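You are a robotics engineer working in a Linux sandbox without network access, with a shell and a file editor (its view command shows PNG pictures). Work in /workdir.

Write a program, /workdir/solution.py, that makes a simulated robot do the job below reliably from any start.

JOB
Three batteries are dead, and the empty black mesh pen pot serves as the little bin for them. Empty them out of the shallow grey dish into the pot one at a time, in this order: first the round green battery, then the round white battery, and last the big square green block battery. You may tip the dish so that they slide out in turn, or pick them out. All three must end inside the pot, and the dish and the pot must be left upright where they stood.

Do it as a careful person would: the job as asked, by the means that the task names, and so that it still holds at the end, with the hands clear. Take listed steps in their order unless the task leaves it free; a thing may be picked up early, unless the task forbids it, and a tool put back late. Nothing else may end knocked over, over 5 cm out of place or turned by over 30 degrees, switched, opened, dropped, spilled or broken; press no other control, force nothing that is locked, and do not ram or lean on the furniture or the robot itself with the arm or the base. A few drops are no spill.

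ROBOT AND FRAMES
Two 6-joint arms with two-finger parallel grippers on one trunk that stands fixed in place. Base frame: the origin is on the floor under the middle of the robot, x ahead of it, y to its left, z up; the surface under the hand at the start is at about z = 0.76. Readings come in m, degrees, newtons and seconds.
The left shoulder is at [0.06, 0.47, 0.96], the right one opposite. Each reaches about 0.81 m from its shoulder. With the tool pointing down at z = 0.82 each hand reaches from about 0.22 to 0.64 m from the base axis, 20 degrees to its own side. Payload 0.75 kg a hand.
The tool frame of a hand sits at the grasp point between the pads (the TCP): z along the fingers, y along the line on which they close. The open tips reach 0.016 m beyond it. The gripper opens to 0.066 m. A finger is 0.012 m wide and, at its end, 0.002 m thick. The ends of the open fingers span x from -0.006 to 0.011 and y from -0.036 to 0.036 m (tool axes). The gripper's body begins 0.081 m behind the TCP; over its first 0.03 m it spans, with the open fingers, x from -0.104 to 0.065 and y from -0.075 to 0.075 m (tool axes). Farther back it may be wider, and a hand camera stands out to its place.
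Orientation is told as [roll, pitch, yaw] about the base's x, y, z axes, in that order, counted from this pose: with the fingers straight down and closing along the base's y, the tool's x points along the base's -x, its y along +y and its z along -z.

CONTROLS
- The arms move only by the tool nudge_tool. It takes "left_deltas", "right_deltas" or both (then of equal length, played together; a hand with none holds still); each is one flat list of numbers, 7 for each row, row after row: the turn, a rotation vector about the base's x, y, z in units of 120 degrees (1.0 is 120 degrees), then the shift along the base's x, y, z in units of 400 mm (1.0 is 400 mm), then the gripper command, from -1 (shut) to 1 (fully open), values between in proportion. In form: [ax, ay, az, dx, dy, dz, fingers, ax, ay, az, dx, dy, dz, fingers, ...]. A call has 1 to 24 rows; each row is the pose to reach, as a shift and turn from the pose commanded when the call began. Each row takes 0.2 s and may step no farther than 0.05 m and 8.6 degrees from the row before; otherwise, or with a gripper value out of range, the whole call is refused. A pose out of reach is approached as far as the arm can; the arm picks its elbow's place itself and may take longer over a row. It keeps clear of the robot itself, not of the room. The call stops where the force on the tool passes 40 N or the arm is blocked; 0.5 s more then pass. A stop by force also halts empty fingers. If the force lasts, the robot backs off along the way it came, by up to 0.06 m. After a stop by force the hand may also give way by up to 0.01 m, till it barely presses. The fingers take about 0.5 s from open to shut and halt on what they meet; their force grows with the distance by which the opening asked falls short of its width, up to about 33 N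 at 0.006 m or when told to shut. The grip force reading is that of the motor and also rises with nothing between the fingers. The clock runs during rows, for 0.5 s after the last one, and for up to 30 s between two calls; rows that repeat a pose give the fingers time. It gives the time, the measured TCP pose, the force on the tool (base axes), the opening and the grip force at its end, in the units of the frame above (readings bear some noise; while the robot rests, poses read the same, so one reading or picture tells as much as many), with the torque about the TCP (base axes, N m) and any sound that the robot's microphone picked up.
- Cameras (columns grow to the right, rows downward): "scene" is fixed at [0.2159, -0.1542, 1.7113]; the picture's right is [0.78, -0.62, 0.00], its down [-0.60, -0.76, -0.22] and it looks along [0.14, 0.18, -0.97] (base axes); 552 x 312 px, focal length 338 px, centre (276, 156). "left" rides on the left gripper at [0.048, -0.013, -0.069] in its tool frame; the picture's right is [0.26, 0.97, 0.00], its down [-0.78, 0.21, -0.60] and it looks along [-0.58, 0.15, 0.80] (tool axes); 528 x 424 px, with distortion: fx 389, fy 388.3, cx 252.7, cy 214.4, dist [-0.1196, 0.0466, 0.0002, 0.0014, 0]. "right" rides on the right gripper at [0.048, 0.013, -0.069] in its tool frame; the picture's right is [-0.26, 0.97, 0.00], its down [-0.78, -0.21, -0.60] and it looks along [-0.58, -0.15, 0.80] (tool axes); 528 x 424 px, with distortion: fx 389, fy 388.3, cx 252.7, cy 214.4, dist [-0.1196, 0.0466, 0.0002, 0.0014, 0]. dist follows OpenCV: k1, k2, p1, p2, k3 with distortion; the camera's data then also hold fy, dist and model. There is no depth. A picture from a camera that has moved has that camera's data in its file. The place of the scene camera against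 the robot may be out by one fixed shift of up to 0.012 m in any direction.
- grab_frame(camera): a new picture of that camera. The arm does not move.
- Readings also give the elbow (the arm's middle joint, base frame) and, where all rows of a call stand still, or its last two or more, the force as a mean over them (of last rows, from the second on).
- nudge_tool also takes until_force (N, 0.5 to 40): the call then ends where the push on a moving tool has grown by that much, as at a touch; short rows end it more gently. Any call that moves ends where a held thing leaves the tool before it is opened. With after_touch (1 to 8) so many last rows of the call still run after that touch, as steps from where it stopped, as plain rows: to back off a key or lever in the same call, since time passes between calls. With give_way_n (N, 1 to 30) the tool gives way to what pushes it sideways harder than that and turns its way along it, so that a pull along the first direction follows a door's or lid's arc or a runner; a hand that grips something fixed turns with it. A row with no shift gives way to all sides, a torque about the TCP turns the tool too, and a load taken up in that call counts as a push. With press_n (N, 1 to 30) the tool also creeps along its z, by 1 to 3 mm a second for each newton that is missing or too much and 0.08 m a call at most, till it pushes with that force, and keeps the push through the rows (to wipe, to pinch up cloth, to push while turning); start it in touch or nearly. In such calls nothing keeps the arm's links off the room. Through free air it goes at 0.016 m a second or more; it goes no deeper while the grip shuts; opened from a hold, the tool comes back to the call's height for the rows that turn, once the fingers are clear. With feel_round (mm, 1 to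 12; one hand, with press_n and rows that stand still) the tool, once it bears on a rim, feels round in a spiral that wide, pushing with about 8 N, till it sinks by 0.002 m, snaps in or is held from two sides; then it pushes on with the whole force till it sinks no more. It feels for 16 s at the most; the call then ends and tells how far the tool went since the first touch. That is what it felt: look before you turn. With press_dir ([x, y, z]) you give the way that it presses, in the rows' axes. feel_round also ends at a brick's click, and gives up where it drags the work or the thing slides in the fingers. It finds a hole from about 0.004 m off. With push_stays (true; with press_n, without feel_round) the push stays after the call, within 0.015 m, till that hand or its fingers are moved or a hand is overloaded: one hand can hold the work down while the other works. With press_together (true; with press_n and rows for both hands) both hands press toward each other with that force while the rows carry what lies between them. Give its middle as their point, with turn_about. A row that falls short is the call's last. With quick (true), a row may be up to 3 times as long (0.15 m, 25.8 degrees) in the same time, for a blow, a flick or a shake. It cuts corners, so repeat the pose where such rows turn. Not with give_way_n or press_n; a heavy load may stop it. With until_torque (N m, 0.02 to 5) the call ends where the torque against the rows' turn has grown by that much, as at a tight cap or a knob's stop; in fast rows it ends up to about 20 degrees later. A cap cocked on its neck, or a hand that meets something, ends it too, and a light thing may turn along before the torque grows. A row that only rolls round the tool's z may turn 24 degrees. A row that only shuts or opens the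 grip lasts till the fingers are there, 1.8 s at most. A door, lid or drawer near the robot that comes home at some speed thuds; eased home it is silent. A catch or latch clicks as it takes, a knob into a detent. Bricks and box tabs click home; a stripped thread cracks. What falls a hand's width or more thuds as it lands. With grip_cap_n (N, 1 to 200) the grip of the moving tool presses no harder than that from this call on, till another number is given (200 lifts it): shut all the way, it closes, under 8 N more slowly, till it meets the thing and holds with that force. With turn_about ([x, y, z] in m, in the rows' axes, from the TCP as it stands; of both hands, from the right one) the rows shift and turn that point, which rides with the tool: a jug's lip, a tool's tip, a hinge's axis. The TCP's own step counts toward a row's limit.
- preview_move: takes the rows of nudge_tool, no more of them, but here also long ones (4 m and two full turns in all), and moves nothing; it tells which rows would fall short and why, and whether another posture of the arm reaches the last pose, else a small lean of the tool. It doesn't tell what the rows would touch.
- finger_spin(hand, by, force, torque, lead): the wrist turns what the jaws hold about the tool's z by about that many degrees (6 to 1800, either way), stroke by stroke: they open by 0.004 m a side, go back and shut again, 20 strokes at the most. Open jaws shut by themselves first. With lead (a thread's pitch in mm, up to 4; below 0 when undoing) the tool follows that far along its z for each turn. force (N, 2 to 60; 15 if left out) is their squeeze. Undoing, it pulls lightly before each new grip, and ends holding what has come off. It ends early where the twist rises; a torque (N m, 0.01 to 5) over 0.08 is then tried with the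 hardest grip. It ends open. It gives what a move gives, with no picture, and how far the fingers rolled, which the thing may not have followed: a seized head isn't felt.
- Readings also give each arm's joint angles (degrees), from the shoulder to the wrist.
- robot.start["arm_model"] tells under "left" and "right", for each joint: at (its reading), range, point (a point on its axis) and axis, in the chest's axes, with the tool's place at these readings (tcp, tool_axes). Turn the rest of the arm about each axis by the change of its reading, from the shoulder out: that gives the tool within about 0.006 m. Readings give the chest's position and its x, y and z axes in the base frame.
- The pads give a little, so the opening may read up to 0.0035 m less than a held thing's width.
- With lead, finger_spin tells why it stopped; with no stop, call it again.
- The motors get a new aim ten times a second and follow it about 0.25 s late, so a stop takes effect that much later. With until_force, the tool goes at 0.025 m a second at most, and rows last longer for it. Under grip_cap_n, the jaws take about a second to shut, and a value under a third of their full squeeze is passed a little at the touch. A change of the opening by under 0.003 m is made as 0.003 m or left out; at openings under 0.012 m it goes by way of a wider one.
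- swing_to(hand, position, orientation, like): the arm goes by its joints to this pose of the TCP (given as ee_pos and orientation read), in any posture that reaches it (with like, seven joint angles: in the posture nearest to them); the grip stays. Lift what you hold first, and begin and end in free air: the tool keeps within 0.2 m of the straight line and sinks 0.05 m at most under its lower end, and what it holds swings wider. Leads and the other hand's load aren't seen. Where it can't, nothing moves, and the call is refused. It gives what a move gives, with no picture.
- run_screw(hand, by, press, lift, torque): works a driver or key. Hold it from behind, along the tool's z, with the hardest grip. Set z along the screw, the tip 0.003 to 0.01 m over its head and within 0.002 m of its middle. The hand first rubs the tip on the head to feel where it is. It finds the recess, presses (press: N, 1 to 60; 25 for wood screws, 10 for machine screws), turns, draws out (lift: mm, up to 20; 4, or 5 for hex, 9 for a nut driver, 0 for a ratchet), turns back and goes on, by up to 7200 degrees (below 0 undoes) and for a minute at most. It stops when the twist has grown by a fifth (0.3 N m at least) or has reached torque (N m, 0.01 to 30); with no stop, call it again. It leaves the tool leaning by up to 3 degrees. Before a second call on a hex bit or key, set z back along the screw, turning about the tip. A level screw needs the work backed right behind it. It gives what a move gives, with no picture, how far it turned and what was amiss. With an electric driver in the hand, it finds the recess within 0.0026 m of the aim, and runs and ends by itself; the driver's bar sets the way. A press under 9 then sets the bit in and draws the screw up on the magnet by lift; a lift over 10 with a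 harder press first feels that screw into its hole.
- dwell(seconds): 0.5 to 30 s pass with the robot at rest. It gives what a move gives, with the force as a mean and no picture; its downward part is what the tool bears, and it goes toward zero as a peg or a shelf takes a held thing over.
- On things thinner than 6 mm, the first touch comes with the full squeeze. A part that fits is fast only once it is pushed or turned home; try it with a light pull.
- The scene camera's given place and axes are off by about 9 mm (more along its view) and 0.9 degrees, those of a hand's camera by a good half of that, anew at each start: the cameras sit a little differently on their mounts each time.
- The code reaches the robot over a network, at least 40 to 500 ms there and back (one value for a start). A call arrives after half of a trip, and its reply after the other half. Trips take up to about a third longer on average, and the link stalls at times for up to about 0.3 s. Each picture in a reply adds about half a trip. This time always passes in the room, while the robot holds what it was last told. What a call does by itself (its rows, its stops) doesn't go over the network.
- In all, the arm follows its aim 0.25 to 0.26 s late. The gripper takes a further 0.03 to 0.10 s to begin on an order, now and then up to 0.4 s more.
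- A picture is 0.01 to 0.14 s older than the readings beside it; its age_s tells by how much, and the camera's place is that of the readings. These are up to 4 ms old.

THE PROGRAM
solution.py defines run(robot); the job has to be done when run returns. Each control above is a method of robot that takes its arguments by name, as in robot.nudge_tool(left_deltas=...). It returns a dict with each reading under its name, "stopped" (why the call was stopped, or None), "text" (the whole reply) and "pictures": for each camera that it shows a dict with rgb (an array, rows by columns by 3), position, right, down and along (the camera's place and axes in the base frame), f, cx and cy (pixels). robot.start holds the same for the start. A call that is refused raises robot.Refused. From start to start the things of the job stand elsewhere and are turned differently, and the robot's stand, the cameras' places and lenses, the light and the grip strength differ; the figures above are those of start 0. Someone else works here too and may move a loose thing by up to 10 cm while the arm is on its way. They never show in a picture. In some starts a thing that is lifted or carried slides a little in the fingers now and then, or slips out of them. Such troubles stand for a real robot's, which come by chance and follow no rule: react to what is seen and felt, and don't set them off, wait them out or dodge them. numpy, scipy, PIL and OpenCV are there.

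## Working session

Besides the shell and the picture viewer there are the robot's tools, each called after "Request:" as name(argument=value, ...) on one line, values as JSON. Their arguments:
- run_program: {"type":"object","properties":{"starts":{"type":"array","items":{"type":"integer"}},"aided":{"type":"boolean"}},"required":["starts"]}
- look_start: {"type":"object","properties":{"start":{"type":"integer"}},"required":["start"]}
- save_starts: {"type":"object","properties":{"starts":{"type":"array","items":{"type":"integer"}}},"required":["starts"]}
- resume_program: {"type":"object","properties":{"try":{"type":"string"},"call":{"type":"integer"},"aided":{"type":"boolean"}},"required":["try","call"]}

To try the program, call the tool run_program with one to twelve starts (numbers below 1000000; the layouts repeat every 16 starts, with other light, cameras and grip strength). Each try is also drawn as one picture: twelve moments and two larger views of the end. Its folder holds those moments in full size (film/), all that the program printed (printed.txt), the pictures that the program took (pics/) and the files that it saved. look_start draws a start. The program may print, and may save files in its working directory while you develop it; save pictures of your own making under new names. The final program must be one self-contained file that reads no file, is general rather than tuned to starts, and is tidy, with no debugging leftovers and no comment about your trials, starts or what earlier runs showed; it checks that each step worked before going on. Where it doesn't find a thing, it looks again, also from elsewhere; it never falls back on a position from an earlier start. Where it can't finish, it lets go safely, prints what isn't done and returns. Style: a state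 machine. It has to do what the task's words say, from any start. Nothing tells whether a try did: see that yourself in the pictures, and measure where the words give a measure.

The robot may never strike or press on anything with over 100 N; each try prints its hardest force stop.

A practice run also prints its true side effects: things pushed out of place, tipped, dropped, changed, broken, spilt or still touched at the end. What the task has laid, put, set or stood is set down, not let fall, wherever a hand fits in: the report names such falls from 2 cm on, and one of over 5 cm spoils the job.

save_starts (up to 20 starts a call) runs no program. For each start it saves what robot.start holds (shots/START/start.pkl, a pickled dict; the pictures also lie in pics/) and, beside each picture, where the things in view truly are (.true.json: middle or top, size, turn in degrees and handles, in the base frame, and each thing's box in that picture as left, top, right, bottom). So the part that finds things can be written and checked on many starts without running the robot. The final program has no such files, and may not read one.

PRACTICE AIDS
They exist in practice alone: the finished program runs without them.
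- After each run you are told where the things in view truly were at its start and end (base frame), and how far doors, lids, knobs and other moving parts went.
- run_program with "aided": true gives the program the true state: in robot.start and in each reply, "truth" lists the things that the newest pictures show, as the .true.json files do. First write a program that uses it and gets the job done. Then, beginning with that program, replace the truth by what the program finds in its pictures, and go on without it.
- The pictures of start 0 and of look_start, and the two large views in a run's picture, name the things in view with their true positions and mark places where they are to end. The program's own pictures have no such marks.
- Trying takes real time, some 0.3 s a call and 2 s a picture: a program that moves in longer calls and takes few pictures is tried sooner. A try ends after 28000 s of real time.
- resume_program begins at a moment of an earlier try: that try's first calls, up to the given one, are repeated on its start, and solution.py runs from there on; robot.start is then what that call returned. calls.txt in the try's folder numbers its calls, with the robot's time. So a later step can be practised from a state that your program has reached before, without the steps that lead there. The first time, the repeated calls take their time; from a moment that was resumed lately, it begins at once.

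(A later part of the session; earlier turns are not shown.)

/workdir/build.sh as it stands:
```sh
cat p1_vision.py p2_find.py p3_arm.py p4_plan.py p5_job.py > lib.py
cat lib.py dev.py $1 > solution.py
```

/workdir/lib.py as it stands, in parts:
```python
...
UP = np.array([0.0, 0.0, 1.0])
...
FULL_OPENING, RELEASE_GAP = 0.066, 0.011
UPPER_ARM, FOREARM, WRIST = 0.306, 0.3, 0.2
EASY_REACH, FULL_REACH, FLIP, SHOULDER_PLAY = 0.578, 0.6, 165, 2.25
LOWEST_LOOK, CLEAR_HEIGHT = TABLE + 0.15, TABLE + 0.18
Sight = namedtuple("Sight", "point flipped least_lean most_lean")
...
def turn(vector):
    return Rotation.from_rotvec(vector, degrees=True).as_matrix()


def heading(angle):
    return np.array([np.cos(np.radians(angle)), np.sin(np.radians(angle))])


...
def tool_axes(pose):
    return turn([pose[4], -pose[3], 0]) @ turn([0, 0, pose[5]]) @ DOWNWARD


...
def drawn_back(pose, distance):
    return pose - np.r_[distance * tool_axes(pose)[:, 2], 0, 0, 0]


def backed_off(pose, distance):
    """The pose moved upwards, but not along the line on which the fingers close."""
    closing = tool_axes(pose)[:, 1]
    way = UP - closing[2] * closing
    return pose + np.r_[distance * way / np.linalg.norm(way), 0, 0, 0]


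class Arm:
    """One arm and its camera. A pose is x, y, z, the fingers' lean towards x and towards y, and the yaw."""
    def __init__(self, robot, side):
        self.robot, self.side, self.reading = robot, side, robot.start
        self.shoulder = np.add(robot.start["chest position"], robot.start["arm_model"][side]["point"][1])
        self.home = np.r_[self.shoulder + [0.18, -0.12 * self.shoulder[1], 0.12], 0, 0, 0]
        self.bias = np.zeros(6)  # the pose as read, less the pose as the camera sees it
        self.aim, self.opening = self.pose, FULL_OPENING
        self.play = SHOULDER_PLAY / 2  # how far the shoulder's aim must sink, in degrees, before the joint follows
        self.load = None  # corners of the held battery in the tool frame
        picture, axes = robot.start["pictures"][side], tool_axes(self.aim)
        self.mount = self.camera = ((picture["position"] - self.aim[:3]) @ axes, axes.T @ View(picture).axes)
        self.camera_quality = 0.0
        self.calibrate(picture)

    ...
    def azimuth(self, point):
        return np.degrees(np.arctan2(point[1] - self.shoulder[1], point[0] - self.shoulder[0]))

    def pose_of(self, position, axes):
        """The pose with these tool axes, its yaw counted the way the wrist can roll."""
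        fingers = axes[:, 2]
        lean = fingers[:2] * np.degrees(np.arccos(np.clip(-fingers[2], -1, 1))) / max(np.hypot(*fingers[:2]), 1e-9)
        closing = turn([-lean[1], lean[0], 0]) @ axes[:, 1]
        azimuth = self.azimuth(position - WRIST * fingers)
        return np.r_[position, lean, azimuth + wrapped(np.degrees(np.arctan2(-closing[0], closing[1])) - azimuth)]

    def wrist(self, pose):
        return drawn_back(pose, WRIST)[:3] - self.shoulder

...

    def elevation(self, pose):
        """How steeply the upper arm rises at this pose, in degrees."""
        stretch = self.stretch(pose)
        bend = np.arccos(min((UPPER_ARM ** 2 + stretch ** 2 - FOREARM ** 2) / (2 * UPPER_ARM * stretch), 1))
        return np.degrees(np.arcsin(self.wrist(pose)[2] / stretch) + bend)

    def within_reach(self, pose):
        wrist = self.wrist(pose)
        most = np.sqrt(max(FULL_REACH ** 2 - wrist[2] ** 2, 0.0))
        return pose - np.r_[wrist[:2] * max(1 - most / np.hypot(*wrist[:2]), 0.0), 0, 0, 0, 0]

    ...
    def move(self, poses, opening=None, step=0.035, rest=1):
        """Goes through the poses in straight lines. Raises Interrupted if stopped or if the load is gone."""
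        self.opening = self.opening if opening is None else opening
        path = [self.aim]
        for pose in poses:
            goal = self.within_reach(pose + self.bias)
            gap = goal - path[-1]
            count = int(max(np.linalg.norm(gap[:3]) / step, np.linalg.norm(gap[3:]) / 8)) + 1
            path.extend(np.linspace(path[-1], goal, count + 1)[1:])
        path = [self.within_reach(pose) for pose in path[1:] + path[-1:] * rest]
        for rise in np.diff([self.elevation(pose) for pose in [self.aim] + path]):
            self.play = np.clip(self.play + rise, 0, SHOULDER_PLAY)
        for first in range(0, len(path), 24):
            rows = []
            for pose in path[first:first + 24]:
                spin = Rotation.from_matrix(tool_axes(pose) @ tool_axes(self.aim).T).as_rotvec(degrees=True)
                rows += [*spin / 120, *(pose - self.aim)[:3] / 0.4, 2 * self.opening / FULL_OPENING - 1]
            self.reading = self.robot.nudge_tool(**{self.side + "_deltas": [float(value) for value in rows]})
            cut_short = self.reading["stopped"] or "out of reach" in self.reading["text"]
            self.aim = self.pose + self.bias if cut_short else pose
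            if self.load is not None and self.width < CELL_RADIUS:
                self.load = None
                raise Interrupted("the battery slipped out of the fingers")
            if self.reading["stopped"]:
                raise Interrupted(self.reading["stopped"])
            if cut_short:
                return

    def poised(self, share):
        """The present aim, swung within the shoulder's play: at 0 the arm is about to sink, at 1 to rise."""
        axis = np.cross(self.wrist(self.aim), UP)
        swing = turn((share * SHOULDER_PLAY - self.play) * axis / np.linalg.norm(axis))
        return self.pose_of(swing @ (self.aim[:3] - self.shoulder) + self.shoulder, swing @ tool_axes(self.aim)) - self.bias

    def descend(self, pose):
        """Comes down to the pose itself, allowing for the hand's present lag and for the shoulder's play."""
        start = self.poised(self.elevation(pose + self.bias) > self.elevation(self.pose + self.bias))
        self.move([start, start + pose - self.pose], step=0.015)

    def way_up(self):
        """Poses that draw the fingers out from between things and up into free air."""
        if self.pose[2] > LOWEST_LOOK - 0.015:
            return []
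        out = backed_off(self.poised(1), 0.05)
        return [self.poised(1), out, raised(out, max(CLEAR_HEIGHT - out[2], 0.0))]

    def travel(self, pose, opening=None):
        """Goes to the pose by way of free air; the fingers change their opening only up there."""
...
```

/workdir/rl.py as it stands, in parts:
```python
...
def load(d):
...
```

```bash
cd /workdir; python3 - <<'E'
s=open('p3_arm.py').read()
s=s.replace('''        self.play = SHOULDER_PLAY / 2  # how far the shoulder's aim must sink, in degrees, before the joint follows
''','''        self.play = PLAY / 2  # how far the aims of shoulder and elbow must sink before these joints follow
''')
a=s.index('    def elevation(self, pose):'); b=s.index('    def within_reach(self')
s=s[:a]+'''    def joints(self, pose):
        """By how many degrees the shoulder and the elbow are raised at this pose."""
        stretch = self.stretch(pose)
        ratios = (stretch ** 2 + np.array([1, -1]) * (UPPER_ARM ** 2 - FOREARM ** 2)) / (2 * stretch * np.array([UPPER_ARM, FOREARM]))
        bends = np.arccos(np.minimum(ratios, 1))
        return np.degrees([np.arcsin(self.wrist(pose)[2] / stretch) + bends[0], -bends.sum()])

'''+s[b:]
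s=s.replace('''        for rise in np.diff([self.elevation(pose) for pose in [self.aim] + path]):
            self.play = np.clip(self.play + rise, 0, SHOULDER_PLAY)
''','''        for rise in np.diff([self.joints(pose) for pose in [self.aim] + path], axis=0):
            self.play = np.clip(self.play + rise, 0, PLAY)
''')
a=s.index('    def poised(self, share):'); b=s.index('    def way_up(self')
s=s[:a]+'''    def poised(self, share):
        """The present aim, swung within the play of shoulder and elbow: at 0 they are about to sink, at 1 to rise."""
        axis = np.r_[heading(self.azimuth(drawn_back(self.aim, WRIST)) - 90), 0]
        elbow = self.shoulder + UPPER_ARM * turn((self.joints(self.aim)[0] - 90) * axis) @ UP
        position, axes = self.aim[:3], tool_axes(self.aim)
        for pivot, angle in zip((elbow, self.shoulder), (share * PLAY - self.play)[::-1]):
            position, axes = turn(angle * axis) @ (position - pivot) + pivot, turn(angle * axis) @ axes
        return self.pose_of(position, axes) - self.bias

    def descend(self, pose, step=0.015):
        """Comes down to the pose itself, allowing for the hand's present lag and for the play in the joints."""
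        start = self.poised(self.joints(pose + self.bias) > self.joints(self.pose + self.bias))
        self.move([start, start + pose - self.pose], step=step)

'''+s[b:]
s=s.replace("self.poised(1), 0.05)","self.poised(1), 0.05)")
open('p3_arm.py','w').write(s)
s=open('p1_vision.py').read()
s=s.replace('EASY_REACH, FULL_REACH, FLIP, SHOULDER_PLAY = 0.578, 0.6, 165, 2.25\n','EASY_REACH, FULL_REACH, FLIP = 0.578, 0.6, 165\nPLAY = np.array([2.25, 1.0])\n')
open('p1_vision.py','w').write(s)
E
cat > x_desc.py <<'E'


def run(robot):
    arm = Arm(robot, "left")
    arm.travel(arm.home, FULL_OPENING)
    out = []
    for step, elbow in ((0.015, 0.0), (0.003, 0.0), (0.015, 1.1), (0.003, 1.1)):
        PLAY[1] = elbow
        rng = np.random.default_rng(int(robot.start["left_ee_pos"][0] * 1e4))
        for pitch in (0, 14, 28, -7):
            pose = np.r_[rng.uniform(0.42, 0.47), rng.uniform(0.03, 0.12), 0.84, pitch, rng.uniform(-5, 5), 0]
            arm.travel(drawn_back(pose, 0.12))
            arm.move([drawn_back(pose, 0.07)], step=0.02)
            for leg, (above, back, sd) in enumerate(((0.024, 0.014, 0.002), (0.016, 0.0, 0.001), (0.0, 0.0, 0.0005))):
                pose = pose + np.r_[rng.normal(0, sd, 3), 0, 0, 0]
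                goal = drawn_back(backed_off(pose, above), back)
                arm.descend(goal, step)
                out.append((step, elbow, pitch, leg, *((arm.pose - goal)[:3] * 1e3), arm.reading["left_wrist_force"][2]))
    pickle.dump(out, open("desc.pkl", "wb"))
E
sh build.sh x_desc.py; python3 -c "
from lib import *
import pickle
class R: start=pickle.load(open('shots/0/start.pkl','rb'))
a=Arm(R,'left'); print(a.joints(a.aim), a.poised(1)-a.aim, a.poised(np.array([.5,1]))-a.aim, a.joints(a.poised(1))-a.joints(a.aim))"
```

```text
[ 73.03509262 -60.44239714] [-0.00133088  0.00157776  0.00999644  1.04775297 -1.24210872  0.00131994] [ 0.00075011 -0.00088926  0.00254258  0.3223835  -0.38218901  0.00040613] [1.125 0.5  ]
```

Request:
run_program(starts=[140,133,137], aided=true)

```text
start 140: the program ran to its end; ended at 175 s after 81 calls; force stops 0; side effects: none; picture: runs/010_start140/film.png
truly, at the start (base frame, m): green rechargeable battery middle [0.469, 0.14, 0.77], turned -90.0 degrees; pen pot middle [0.368, -0.082, 0.809], turned 150.0 degrees; white rechargeable battery middle [0.469, 0.103, 0.77], turned -90.0 degrees; block battery middle [0.497, 0.063, 0.787], turned 16.0 degrees; battery dish middle [0.47, 0.1, 0.766], turned -90.0 degrees; usb stick middle [0.57, 0.06, 0.764], turned -70.0 degrees; marker pen middle [0.565, -0.1, 0.769], turned -82.0 degrees
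truly, at the end (base frame, m): green rechargeable battery middle [0.469, 0.14, 0.77], turned -90.0 degrees; pen pot middle [0.368, -0.082, 0.809], turned 150.0 degrees; white rechargeable battery middle [0.469, 0.103, 0.77], turned -90.0 degrees; block battery middle [0.497, 0.063, 0.787], turned 16.0 degrees; battery dish middle [0.47, 0.1, 0.766], turned -90.0 degrees; usb stick middle [0.57, 0.06, 0.764], turned -70.0 degrees; marker pen middle [0.565, -0.1, 0.769], turned -82.0 degrees; racing game disc middle [0.61, 0.285, 0.764], turned -113.0 degrees; racing game case middle [0.614, 0.285, 0.764], turned -93.0 degrees; battery charger middle [0.72, -0.04, 0.773], turned -90.0 degrees; racing game case lid middle [0.709, 0.28, 0.83], turned to 115.0 degrees (shut 0.0, open 115.0); puzzle game disc middle [0.602, 0.432, 0.764], turned -84.0 degrees; puzzle game case middle [0.606, 0.432, 0.764], turned -89.0 degrees; red pencil middle [0.846, 0.13, 0.764], turned -90.0 degrees; puzzle game case lid middle [0.693, 0.433, 0.833], turned to 108.0 degrees (shut 0.0, open 115.0); headphone transmitter middle [0.88, 0.008, 0.771], turned -90.0 degrees
truly, parts that move: racing game case lid turns from 0 (shut) to 115 (open) degrees: 115 at the start, 115 to 115 on the way, 115 at the end; puzzle game case lid turns from 0 (shut) to 115 (open) degrees: 108 at the start, 108 to 108 on the way, 108 at the end

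start 133: the program ran to its end; ended at 193 s after 81 calls; force stops 0; side effects: none; picture: runs/010_start133/film.png
truly, at the start (base frame, m): green rechargeable battery middle [0.469, 0.188, 0.77], turned -90.0 degrees; pen pot middle [0.369, -0.118, 0.809], turned 152.0 degrees; white rechargeable battery middle [0.469, 0.151, 0.77], turned -90.0 degrees; block battery middle [0.482, 0.102, 0.787], turned -90.0 degrees; battery dish middle [0.47, 0.15, 0.766], turned -90.0 degrees; marker pen middle [0.565, -0.05, 0.769], turned -82.0 degrees; usb stick middle [0.57, 0.11, 0.764], turned -70.0 degrees
truly, at the end (base frame, m): green rechargeable battery middle [0.469, 0.188, 0.77], turned -90.0 degrees; pen pot middle [0.369, -0.118, 0.809], turned 152.0 degrees; white rechargeable battery middle [0.469, 0.151, 0.77], turned -90.0 degrees; block battery middle [0.482, 0.102, 0.787], turned -90.0 degrees; battery dish middle [0.47, 0.15, 0.766], turned -90.0 degrees; marker pen middle [0.565, -0.05, 0.769], turned -82.0 degrees; usb stick middle [0.57, 0.11, 0.764], turned -70.0 degrees; battery charger middle [0.72, 0.01, 0.773], turned -90.0 degrees; racing game disc middle [0.61, 0.335, 0.764], turned -113.0 degrees; racing game case middle [0.614, 0.335, 0.764], turned -93.0 degrees; gamepad charging plate middle [0.69, -0.22, 0.766], turned -90.0 degrees; racing game case lid middle [0.709, 0.33, 0.83], turned to 115.0 degrees (shut 0.0, open 115.0)
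truly, parts that move: racing game case lid turns from 0 (shut) to 115 (open) degrees: 115 at the start, 115 to 115 on the way, 115 at the end

start 137: the program ran to its end; ended at 163 s after 81 calls; force stops 0; side effects: none; picture: runs/010_start137/film.png
truly, at the start (base frame, m): green rechargeable battery middle [0.469, 0.09, 0.77], turned -90.0 degrees; pen pot middle [0.358, -0.114, 0.809], turned -45.0 degrees; white rechargeable battery middle [0.469, 0.053, 0.77], turned -90.0 degrees; block battery middle [0.47, 0.012, 0.787], turned -90.0 degrees; battery dish middle [0.47, 0.05, 0.766], turned -90.0 degrees; marker pen middle [0.565, -0.15, 0.769], turned -82.0 degrees; racing game disc middle [0.61, 0.235, 0.764], turned -113.0 degrees; racing game case middle [0.614, 0.235, 0.764], turned -93.0 degrees; usb stick middle [0.57, 0.01, 0.764], turned -70.0 degrees; racing game case lid middle [0.709, 0.23, 0.83], turned to 115.0 degrees (shut 0.0, open 115.0); puzzle game disc middle [0.602, 0.382, 0.764], turned -84.0 degrees; puzzle game case middle [0.606, 0.382, 0.764], turned -89.0 degrees; puzzle game case lid middle [0.693, 0.384, 0.833], turned to 108.0 degrees (shut 0.0, open 115.0)
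truly, at the end (base frame, m): green rechargeable battery middle [0.469, 0.09, 0.77], turned -90.0 degrees; pen pot middle [0.358, -0.114, 0.809], turned -45.0 degrees; white rechargeable battery middle [0.469, 0.053, 0.77], turned -90.0 degrees; block battery middle [0.47, 0.012, 0.787], turned -90.0 degrees; battery dish middle [0.47, 0.05, 0.766], turned -90.0 degrees; usb stick middle [0.57, 0.01, 0.764], turned -70.0 degrees; racing game disc middle [0.61, 0.235, 0.764], turned -113.0 degrees; marker pen middle [0.565, -0.15, 0.769], turned -82.0 degrees; racing game case middle [0.614, 0.235, 0.764], turned -93.0 degrees; racing game case lid middle [0.709, 0.23, 0.83], turned to 115.0 degrees (shut 0.0, open 115.0); battery charger middle [0.72, -0.09, 0.773], turned -90.0 degrees; puzzle game disc middle [0.602, 0.382, 0.764], turned -84.0 degrees; puzzle game case middle [0.606, 0.382, 0.764], turned -89.0 degrees; puzzle game case lid middle [0.693, 0.384, 0.833], turned to 108.0 degrees (shut 0.0, open 115.0); red pencil middle [0.846, 0.08, 0.764], turned -90.0 degrees; headphone transmitter middle [0.88, -0.042, 0.771], turned -90.0 degrees
truly, parts that move: racing game case lid turns from 0 (shut) to 115 (open) degrees: 115 at the start, 115 to 115 on the way, 115 at the end; puzzle game case lid turns from 0 (shut) to 115 (open) degrees: 108 at the start, 108 to 108 on the way, 108 at the end
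```

```bash
cd /workdir; cat > t_desc.py <<'E'
import pickle,glob,sys,numpy as np
np.set_printoptions(precision=1,suppress=True,linewidth=200)
A=np.array(sum((pickle.load(open(f,'rb')) for f in glob.glob(sys.argv[1]+'*/desc.pkl')),[]),float)
for key in np.unique(A[:,:2],axis=0):
    for leg in np.unique(A[:,3]):
        m=(A[:,:2]==key).all(1)&(A[:,3]==leg); E=A[m,4:7]
        print(key.tolist(),leg,'rms',np.sqrt((E**2).mean(0)),'z',E[:,2])
E
python3 t_desc.py runs/010
```

```text
[0.003, 0.0] 0.0 rms [4.3 5.2 4.1] z [-1.  -4.4 -2.9  0.8  9.  -4.4 -4.7 -0.7  3.4 -3.3 -5.3  0. ]
[0.003, 0.0] 1.0 rms [2.6 2.9 2. ] z [ 0.2  2.9 -1.6 -0.5 -0.3  1.3 -0.3  2.5 -4.   3.2  0.4 -0.3]
[0.003, 0.0] 2.0 rms [2.8 2.5 2.7] z [-0.2  1.8  4.1  1.8 -0.9  1.7  5.4 -2.7  3.5  0.7  2.9 -0.3]
[0.003, 1.1] 0.0 rms [4.5 5.3 3.9] z [ 1.8  3.3  1.9  1.2  6.5  3.6  1.   0.7 -9.9  2.1  0.9  0. ]
[0.003, 1.1] 1.0 rms [2.7 3.6 2.6] z [ 0.7 -4.5 -6.  -2.5 -0.9 -0.2 -2.5  0.1  2.4 -2.7  1.  -0. ]
[0.003, 1.1] 2.0 rms [2.8 2.5 2.5] z [ 3.9  2.7  2.8  1.2 -0.6 -4.3 -2.4 -0.1 -3.4 -1.1 -2.  -1.6]
[0.015, 0.0] 0.0 rms [4.7 4.8 3.3] z [ 2.4 -5.4 -3.5 -0.6  0.5 -2.8 -2.3 -4.4  0.1 -5.7 -4.5  0.6]
[0.015, 0.0] 1.0 rms [2.4 3.2 1.6] z [-0.   1.5 -2.1  0.9 -4.  -0.4 -0.7  1.9  0.   1.7  0.4  0.8]
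[0.015, 0.0] 2.0 rms [3.2 3.  3. ] z [-0.4  2.5  4.2  3.4  2.2  4.2  3.2 -0.9  0.1  3.2  4.1 -3.8]
[0.015, 1.1] 0.0 rms [3.8 4.4 2.6] z [-0.1  3.1  1.3 -4.2  5.2  1.2  1.   0.6 -1.1  3.7  2.6  0.4]
[0.015, 1.1] 1.0 rms [2.9 3.3 2.4] z [ 1.3 -5.4 -1.2  0.5  0.2  0.2 -2.4  0.3 -2.6 -2.2 -4.7  0.4]
[0.015, 1.1] 2.0 rms [2.8 2.7 1.6] z [ 2.8 -0.3 -2.1  1.3  1.  -2.   0.6 -1.4 -2.3  0.3  0.3 -2.4]
```

```bash
cd /workdir; python3 - <<'E'
import pickle,glob,numpy as np
np.set_printoptions(precision=1,suppress=True,linewidth=200)
for f in sorted(glob.glob('runs/010*/desc.pkl'))[:2]:
    A=np.array(pickle.load(open(f,'rb')),float); print(f)
    for r in A.reshape(-1,3,8):
        print(r[0,:3].tolist(),' | '.join('%5.1f %5.1f %5.1f F%4.1f'%((x[4]-x[5])*.707,(x[4]+x[5])*.707,x[6],x[7]) for x in r))
E
```

```text
runs/010_start133/desc.pkl
[0.015, 0.0, 0.0]  -0.9  -0.7   0.1 F 5.2 |   0.1  -1.5   0.0 F 4.1 |   1.5  -1.9   0.1 F 5.5
[0.015, 0.0, 14.0]  -1.6   1.0  -5.7 F-0.7 |   0.9  -0.6   1.7 F 3.4 |   1.6  -0.5   3.2 F 5.7
[0.015, 0.0, 28.0]  -3.6   0.4  -4.5 F 2.5 |  -0.5   0.1   0.4 F 3.5 |   3.0  -0.3   4.1 F 6.1
[0.015, 0.0, -7.0] -12.6   0.7   0.6 F 3.6 |  -8.3   1.9   0.8 F 4.9 |  -8.3   0.2  -3.8 F 0.9
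[0.003, 0.0, 0.0]   2.2   0.2   3.4 F 5.8 |  -2.4   0.8  -4.0 F-2.3 |   0.3  -0.9   3.5 F 4.9
[0.003, 0.0, 14.0]  -3.6   2.0  -3.3 F 1.9 |   3.4  -1.6   3.2 F 5.6 |   0.3   0.6   0.7 F 5.5
[0.003, 0.0, 28.0]  -3.4   1.0  -5.3 F 2.1 |  -0.8  -0.3   0.4 F 2.8 |   3.8  -0.4   2.9 F 5.9
[0.003, 0.0, -7.0] -15.0   1.8   0.0 F 0.2 |  -7.9   0.9  -0.3 F 4.3 |  -5.6  -0.1  -0.3 F-0.3
[0.015, 1.1, 0.0]  -2.8  -0.4  -1.1 F 5.7 |  -0.1   1.1  -2.6 F 5.5 |  -0.7  -0.2  -2.3 F-2.6
[0.015, 1.1, 14.0]   2.4  -0.3   3.7 F 0.9 |  -1.1   0.6  -2.2 F 5.8 |  -0.3  -0.4   0.3 F 6.7
[0.015, 1.1, 28.0]   2.3  -0.8   2.6 F 2.1 |  -3.9   0.9  -4.7 F 3.1 |  -0.3   1.0   0.3 F 3.6
[0.015, 1.1, -7.0] -11.9   1.8   0.4 F-0.2 |  -7.2   0.1   0.4 F 5.4 |  -8.5  -0.1  -2.4 F 1.3
[0.003, 1.1, 0.0]  -4.9   0.6  -9.9 F-1.9 |   0.7   0.9   2.4 F 5.6 |  -1.0   0.4  -3.4 F-2.7
[0.003, 1.1, 14.0]   1.7   0.4   2.1 F 0.9 |  -2.4   0.4  -2.7 F 5.1 |  -0.1  -0.7  -1.1 F 5.5
[0.003, 1.1, 28.0]   2.0  -0.2   0.9 F 1.6 |   1.1   0.1   1.0 F 3.5 |  -3.8   0.3  -2.0 F 6.0
[0.003, 1.1, -7.0] -14.5   1.7   0.0 F 2.5 |  -8.0   2.4  -0.0 F 4.9 |  -7.0   0.3  -1.6 F 2.9
runs/010_start137/desc.pkl
[0.015, 0.0, 0.0]  -1.6   0.2   0.5 F 4.8 |  -2.9  -0.2  -4.0 F 2.1 |   2.1  -0.3   2.2 F 3.9
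[0.015, 0.0, 14.0]  -3.4   0.3  -2.8 F 1.5 |  -0.8   0.0  -0.4 F 2.9 |   4.2   0.0   4.2 F 5.3
[0.015, 0.0, 28.0]  -1.3   1.0  -2.3 F 0.3 |  -0.8   0.6  -0.7 F 1.9 |   1.7  -0.5   3.2 F 5.3
[0.015, 0.0, -7.0] -18.1  -0.2  -4.4 F-1.0 |  -9.0   0.5   1.9 F 5.3 |  -8.8  -0.2  -0.9 F 3.5
[0.003, 0.0, 0.0]   1.7   0.6   9.0 F 5.9 |  -1.0  -1.1  -0.3 F 4.6 |  -0.4  -0.3  -0.9 F 4.3
[0.003, 0.0, 14.0]  -3.5  -0.1  -4.4 F 1.5 |   3.0   1.5   1.3 F 3.8 |   1.0   0.4   1.7 F 3.6
[0.003, 0.0, 28.0]  -2.2   2.2  -4.7 F 2.4 |  -0.2  -0.8  -0.3 F 2.4 |   3.0   0.3   5.4 F 5.1
[0.003, 0.0, -7.0] -15.0   0.5  -0.7 F-2.4 |  -8.5   0.2   2.5 F 3.0 |  -9.3  -0.9  -2.7 F-1.1
[0.015, 1.1, 0.0]   0.1   0.5   5.2 F 5.2 |  -0.8  -0.5   0.2 F 3.7 |   1.2   0.0   1.0 F 4.7
[0.015, 1.1, 14.0]   0.7   0.9   1.2 F 1.3 |  -0.3  -0.4   0.2 F 1.1 |  -1.3  -0.2  -2.0 F 5.1
[0.015, 1.1, 28.0]   1.9  -0.5   1.0 F 1.4 |  -2.2  -0.3  -2.4 F 5.7 |  -0.1   0.3   0.6 F 5.5
[0.015, 1.1, -7.0] -14.6   0.5   0.6 F 3.9 | -11.1   0.8   0.3 F 2.6 |  -9.4  -0.8  -1.4 F 1.5
[0.003, 1.1, 0.0]   0.1   1.7   6.5 F 5.6 |  -0.3  -0.4  -0.9 F 5.2 |  -0.7   0.2  -0.6 F 5.3
[0.003, 1.1, 14.0]   1.3   1.9   3.6 F 2.0 |   0.2  -0.3  -0.2 F 3.9 |  -3.5  -0.6  -4.3 F 6.0
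[0.003, 1.1, 28.0]   2.7  -1.1   1.0 F 3.3 |  -4.3   0.1  -2.5 F 6.5 |  -1.2   0.1  -2.4 F 3.1
[0.003, 1.1, -7.0] -17.4   0.9   0.7 F 1.7 | -10.9   0.5   0.1 F 0.7 |  -7.8  -0.5  -0.1 F 1.5
```

```bash
cd /workdir; sed -i 's/PLAY = np.array(\[2.25, 1.0\])/PLAY = np.array([2.25, 0.65])/' p1_vision.py; python3 - <<'E'
import json,glob,numpy as np
allth={}
for s in range(16):
    T={}
    for f in glob.glob(f'/workdir/shots/{s}/pics/*.true.json')+glob.glob(f'/workdir/shots/{s}/*.true.json'):
        J=json.load(open(f)); J=J if isinstance(J,list) else J.get('things',J)
        for t in J: T[t['name']]=t
    p=T.get('pen pot'); d=T.get('battery dish')
    print(s,p and p['centre'],p and round(np.hypot(p['centre'][0]-.06,p['centre'][1]-.47),3),d and d['centre'])
    if d:
        for n,t in T.items(): allth.setdefault(n,[]).append((np.round(np.subtract(t.get('centre',t.get('top')),[*d['centre'][:2],0]),2).tolist(),t.get('size')))
for n,v in allth.items(): print(n,len(v),v[0])
E
```

```text
0 [0.386, -0.158, 0.809] 0.708 [0.47, 0.15, 0.766]
1 [0.389, -0.049, 0.809] 0.614 [0.42, 0.099, 0.766]
2 [0.357, -0.097, 0.809] 0.64 [0.47, 0.05, 0.766]
3 [0.404, -0.116, 0.809] 0.68 [0.47, 0.05, 0.766]
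4 [0.357, -0.103, 0.809] 0.645 [0.47, 0.05, 0.766]
5 [0.369, -0.118, 0.809] 0.664 [0.47, 0.15, 0.766]
6 [0.326, -0.145, 0.809] 0.67 [0.42, 0.1, 0.766]
7 [0.356, -0.197, 0.809] 0.73 [0.42, 0.1, 0.766]
8 [0.365, -0.136, 0.809] 0.678 [0.42, 0.1, 0.766]
9 [0.358, -0.114, 0.809] 0.656 [0.47, 0.05, 0.766]
10 [0.38, -0.157, 0.809] 0.704 [0.42, 0.1, 0.766]
11 [0.339, -0.191, 0.809] 0.717 [0.42, 0.099, 0.766]
12 [0.368, -0.082, 0.809] 0.632 [0.47, 0.1, 0.766]
13 [0.366, -0.135, 0.809] 0.678 [0.42, 0.1, 0.766]
14 [0.478, -0.099, 0.809] 0.706 [0.47, 0.05, 0.766]
15 [0.445, -0.095, 0.809] 0.684 [0.47, 0.05, 0.766]
green rechargeable battery 16 ([-0.0, 0.04, 0.77], [0.014, 0.05, 0.014])
pen pot 16 ([-0.08, -0.31, 0.81], [0.08, 0.08, 0.098])
white rechargeable battery 16 ([-0.0, 0.0, 0.77], [0.014, 0.05, 0.014])
block battery 16 ([0.0, -0.04, 0.79], [0.026, 0.018, 0.048])
battery dish 16 ([0.0, 0.0, 0.77], [0.13, 0.09, 0.012])
marker pen 16 ([0.09, -0.2, 0.77], [0.135, 0.02, 0.018])
usb stick 14 ([0.1, -0.04, 0.76], [0.058, 0.018, 0.009])
racing game disc 10 ([0.14, 0.19, 0.76], [0.12, 0.12, 0.001])
racing game case 10 ([0.14, 0.19, 0.76], [0.13, 0.14, 0.007])
racing game case lid 8 ([0.24, 0.18, 0.83], None)
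puzzle game disc 5 ([0.13, 0.33, 0.76], [0.12, 0.12, 0.001])
puzzle game case lid 5 ([0.22, 0.33, 0.83], None)
puzzle game case 5 ([0.14, 0.33, 0.76], [0.13, 0.14, 0.007])
flying game disc 1 ([0.15, 0.48, 0.76], [0.12, 0.12, 0.001])
flying game case 1 ([0.15, 0.48, 0.76], [0.13, 0.14, 0.007])
flying game case lid 1 ([0.24, 0.49, 0.83], None)
battery charger 5 ([0.25, -0.14, 0.77], [0.072, 0.105, 0.027])
gamepad charging plate 4 ([0.22, -0.37, 0.77], [0.2, 0.14, 0.012])
```

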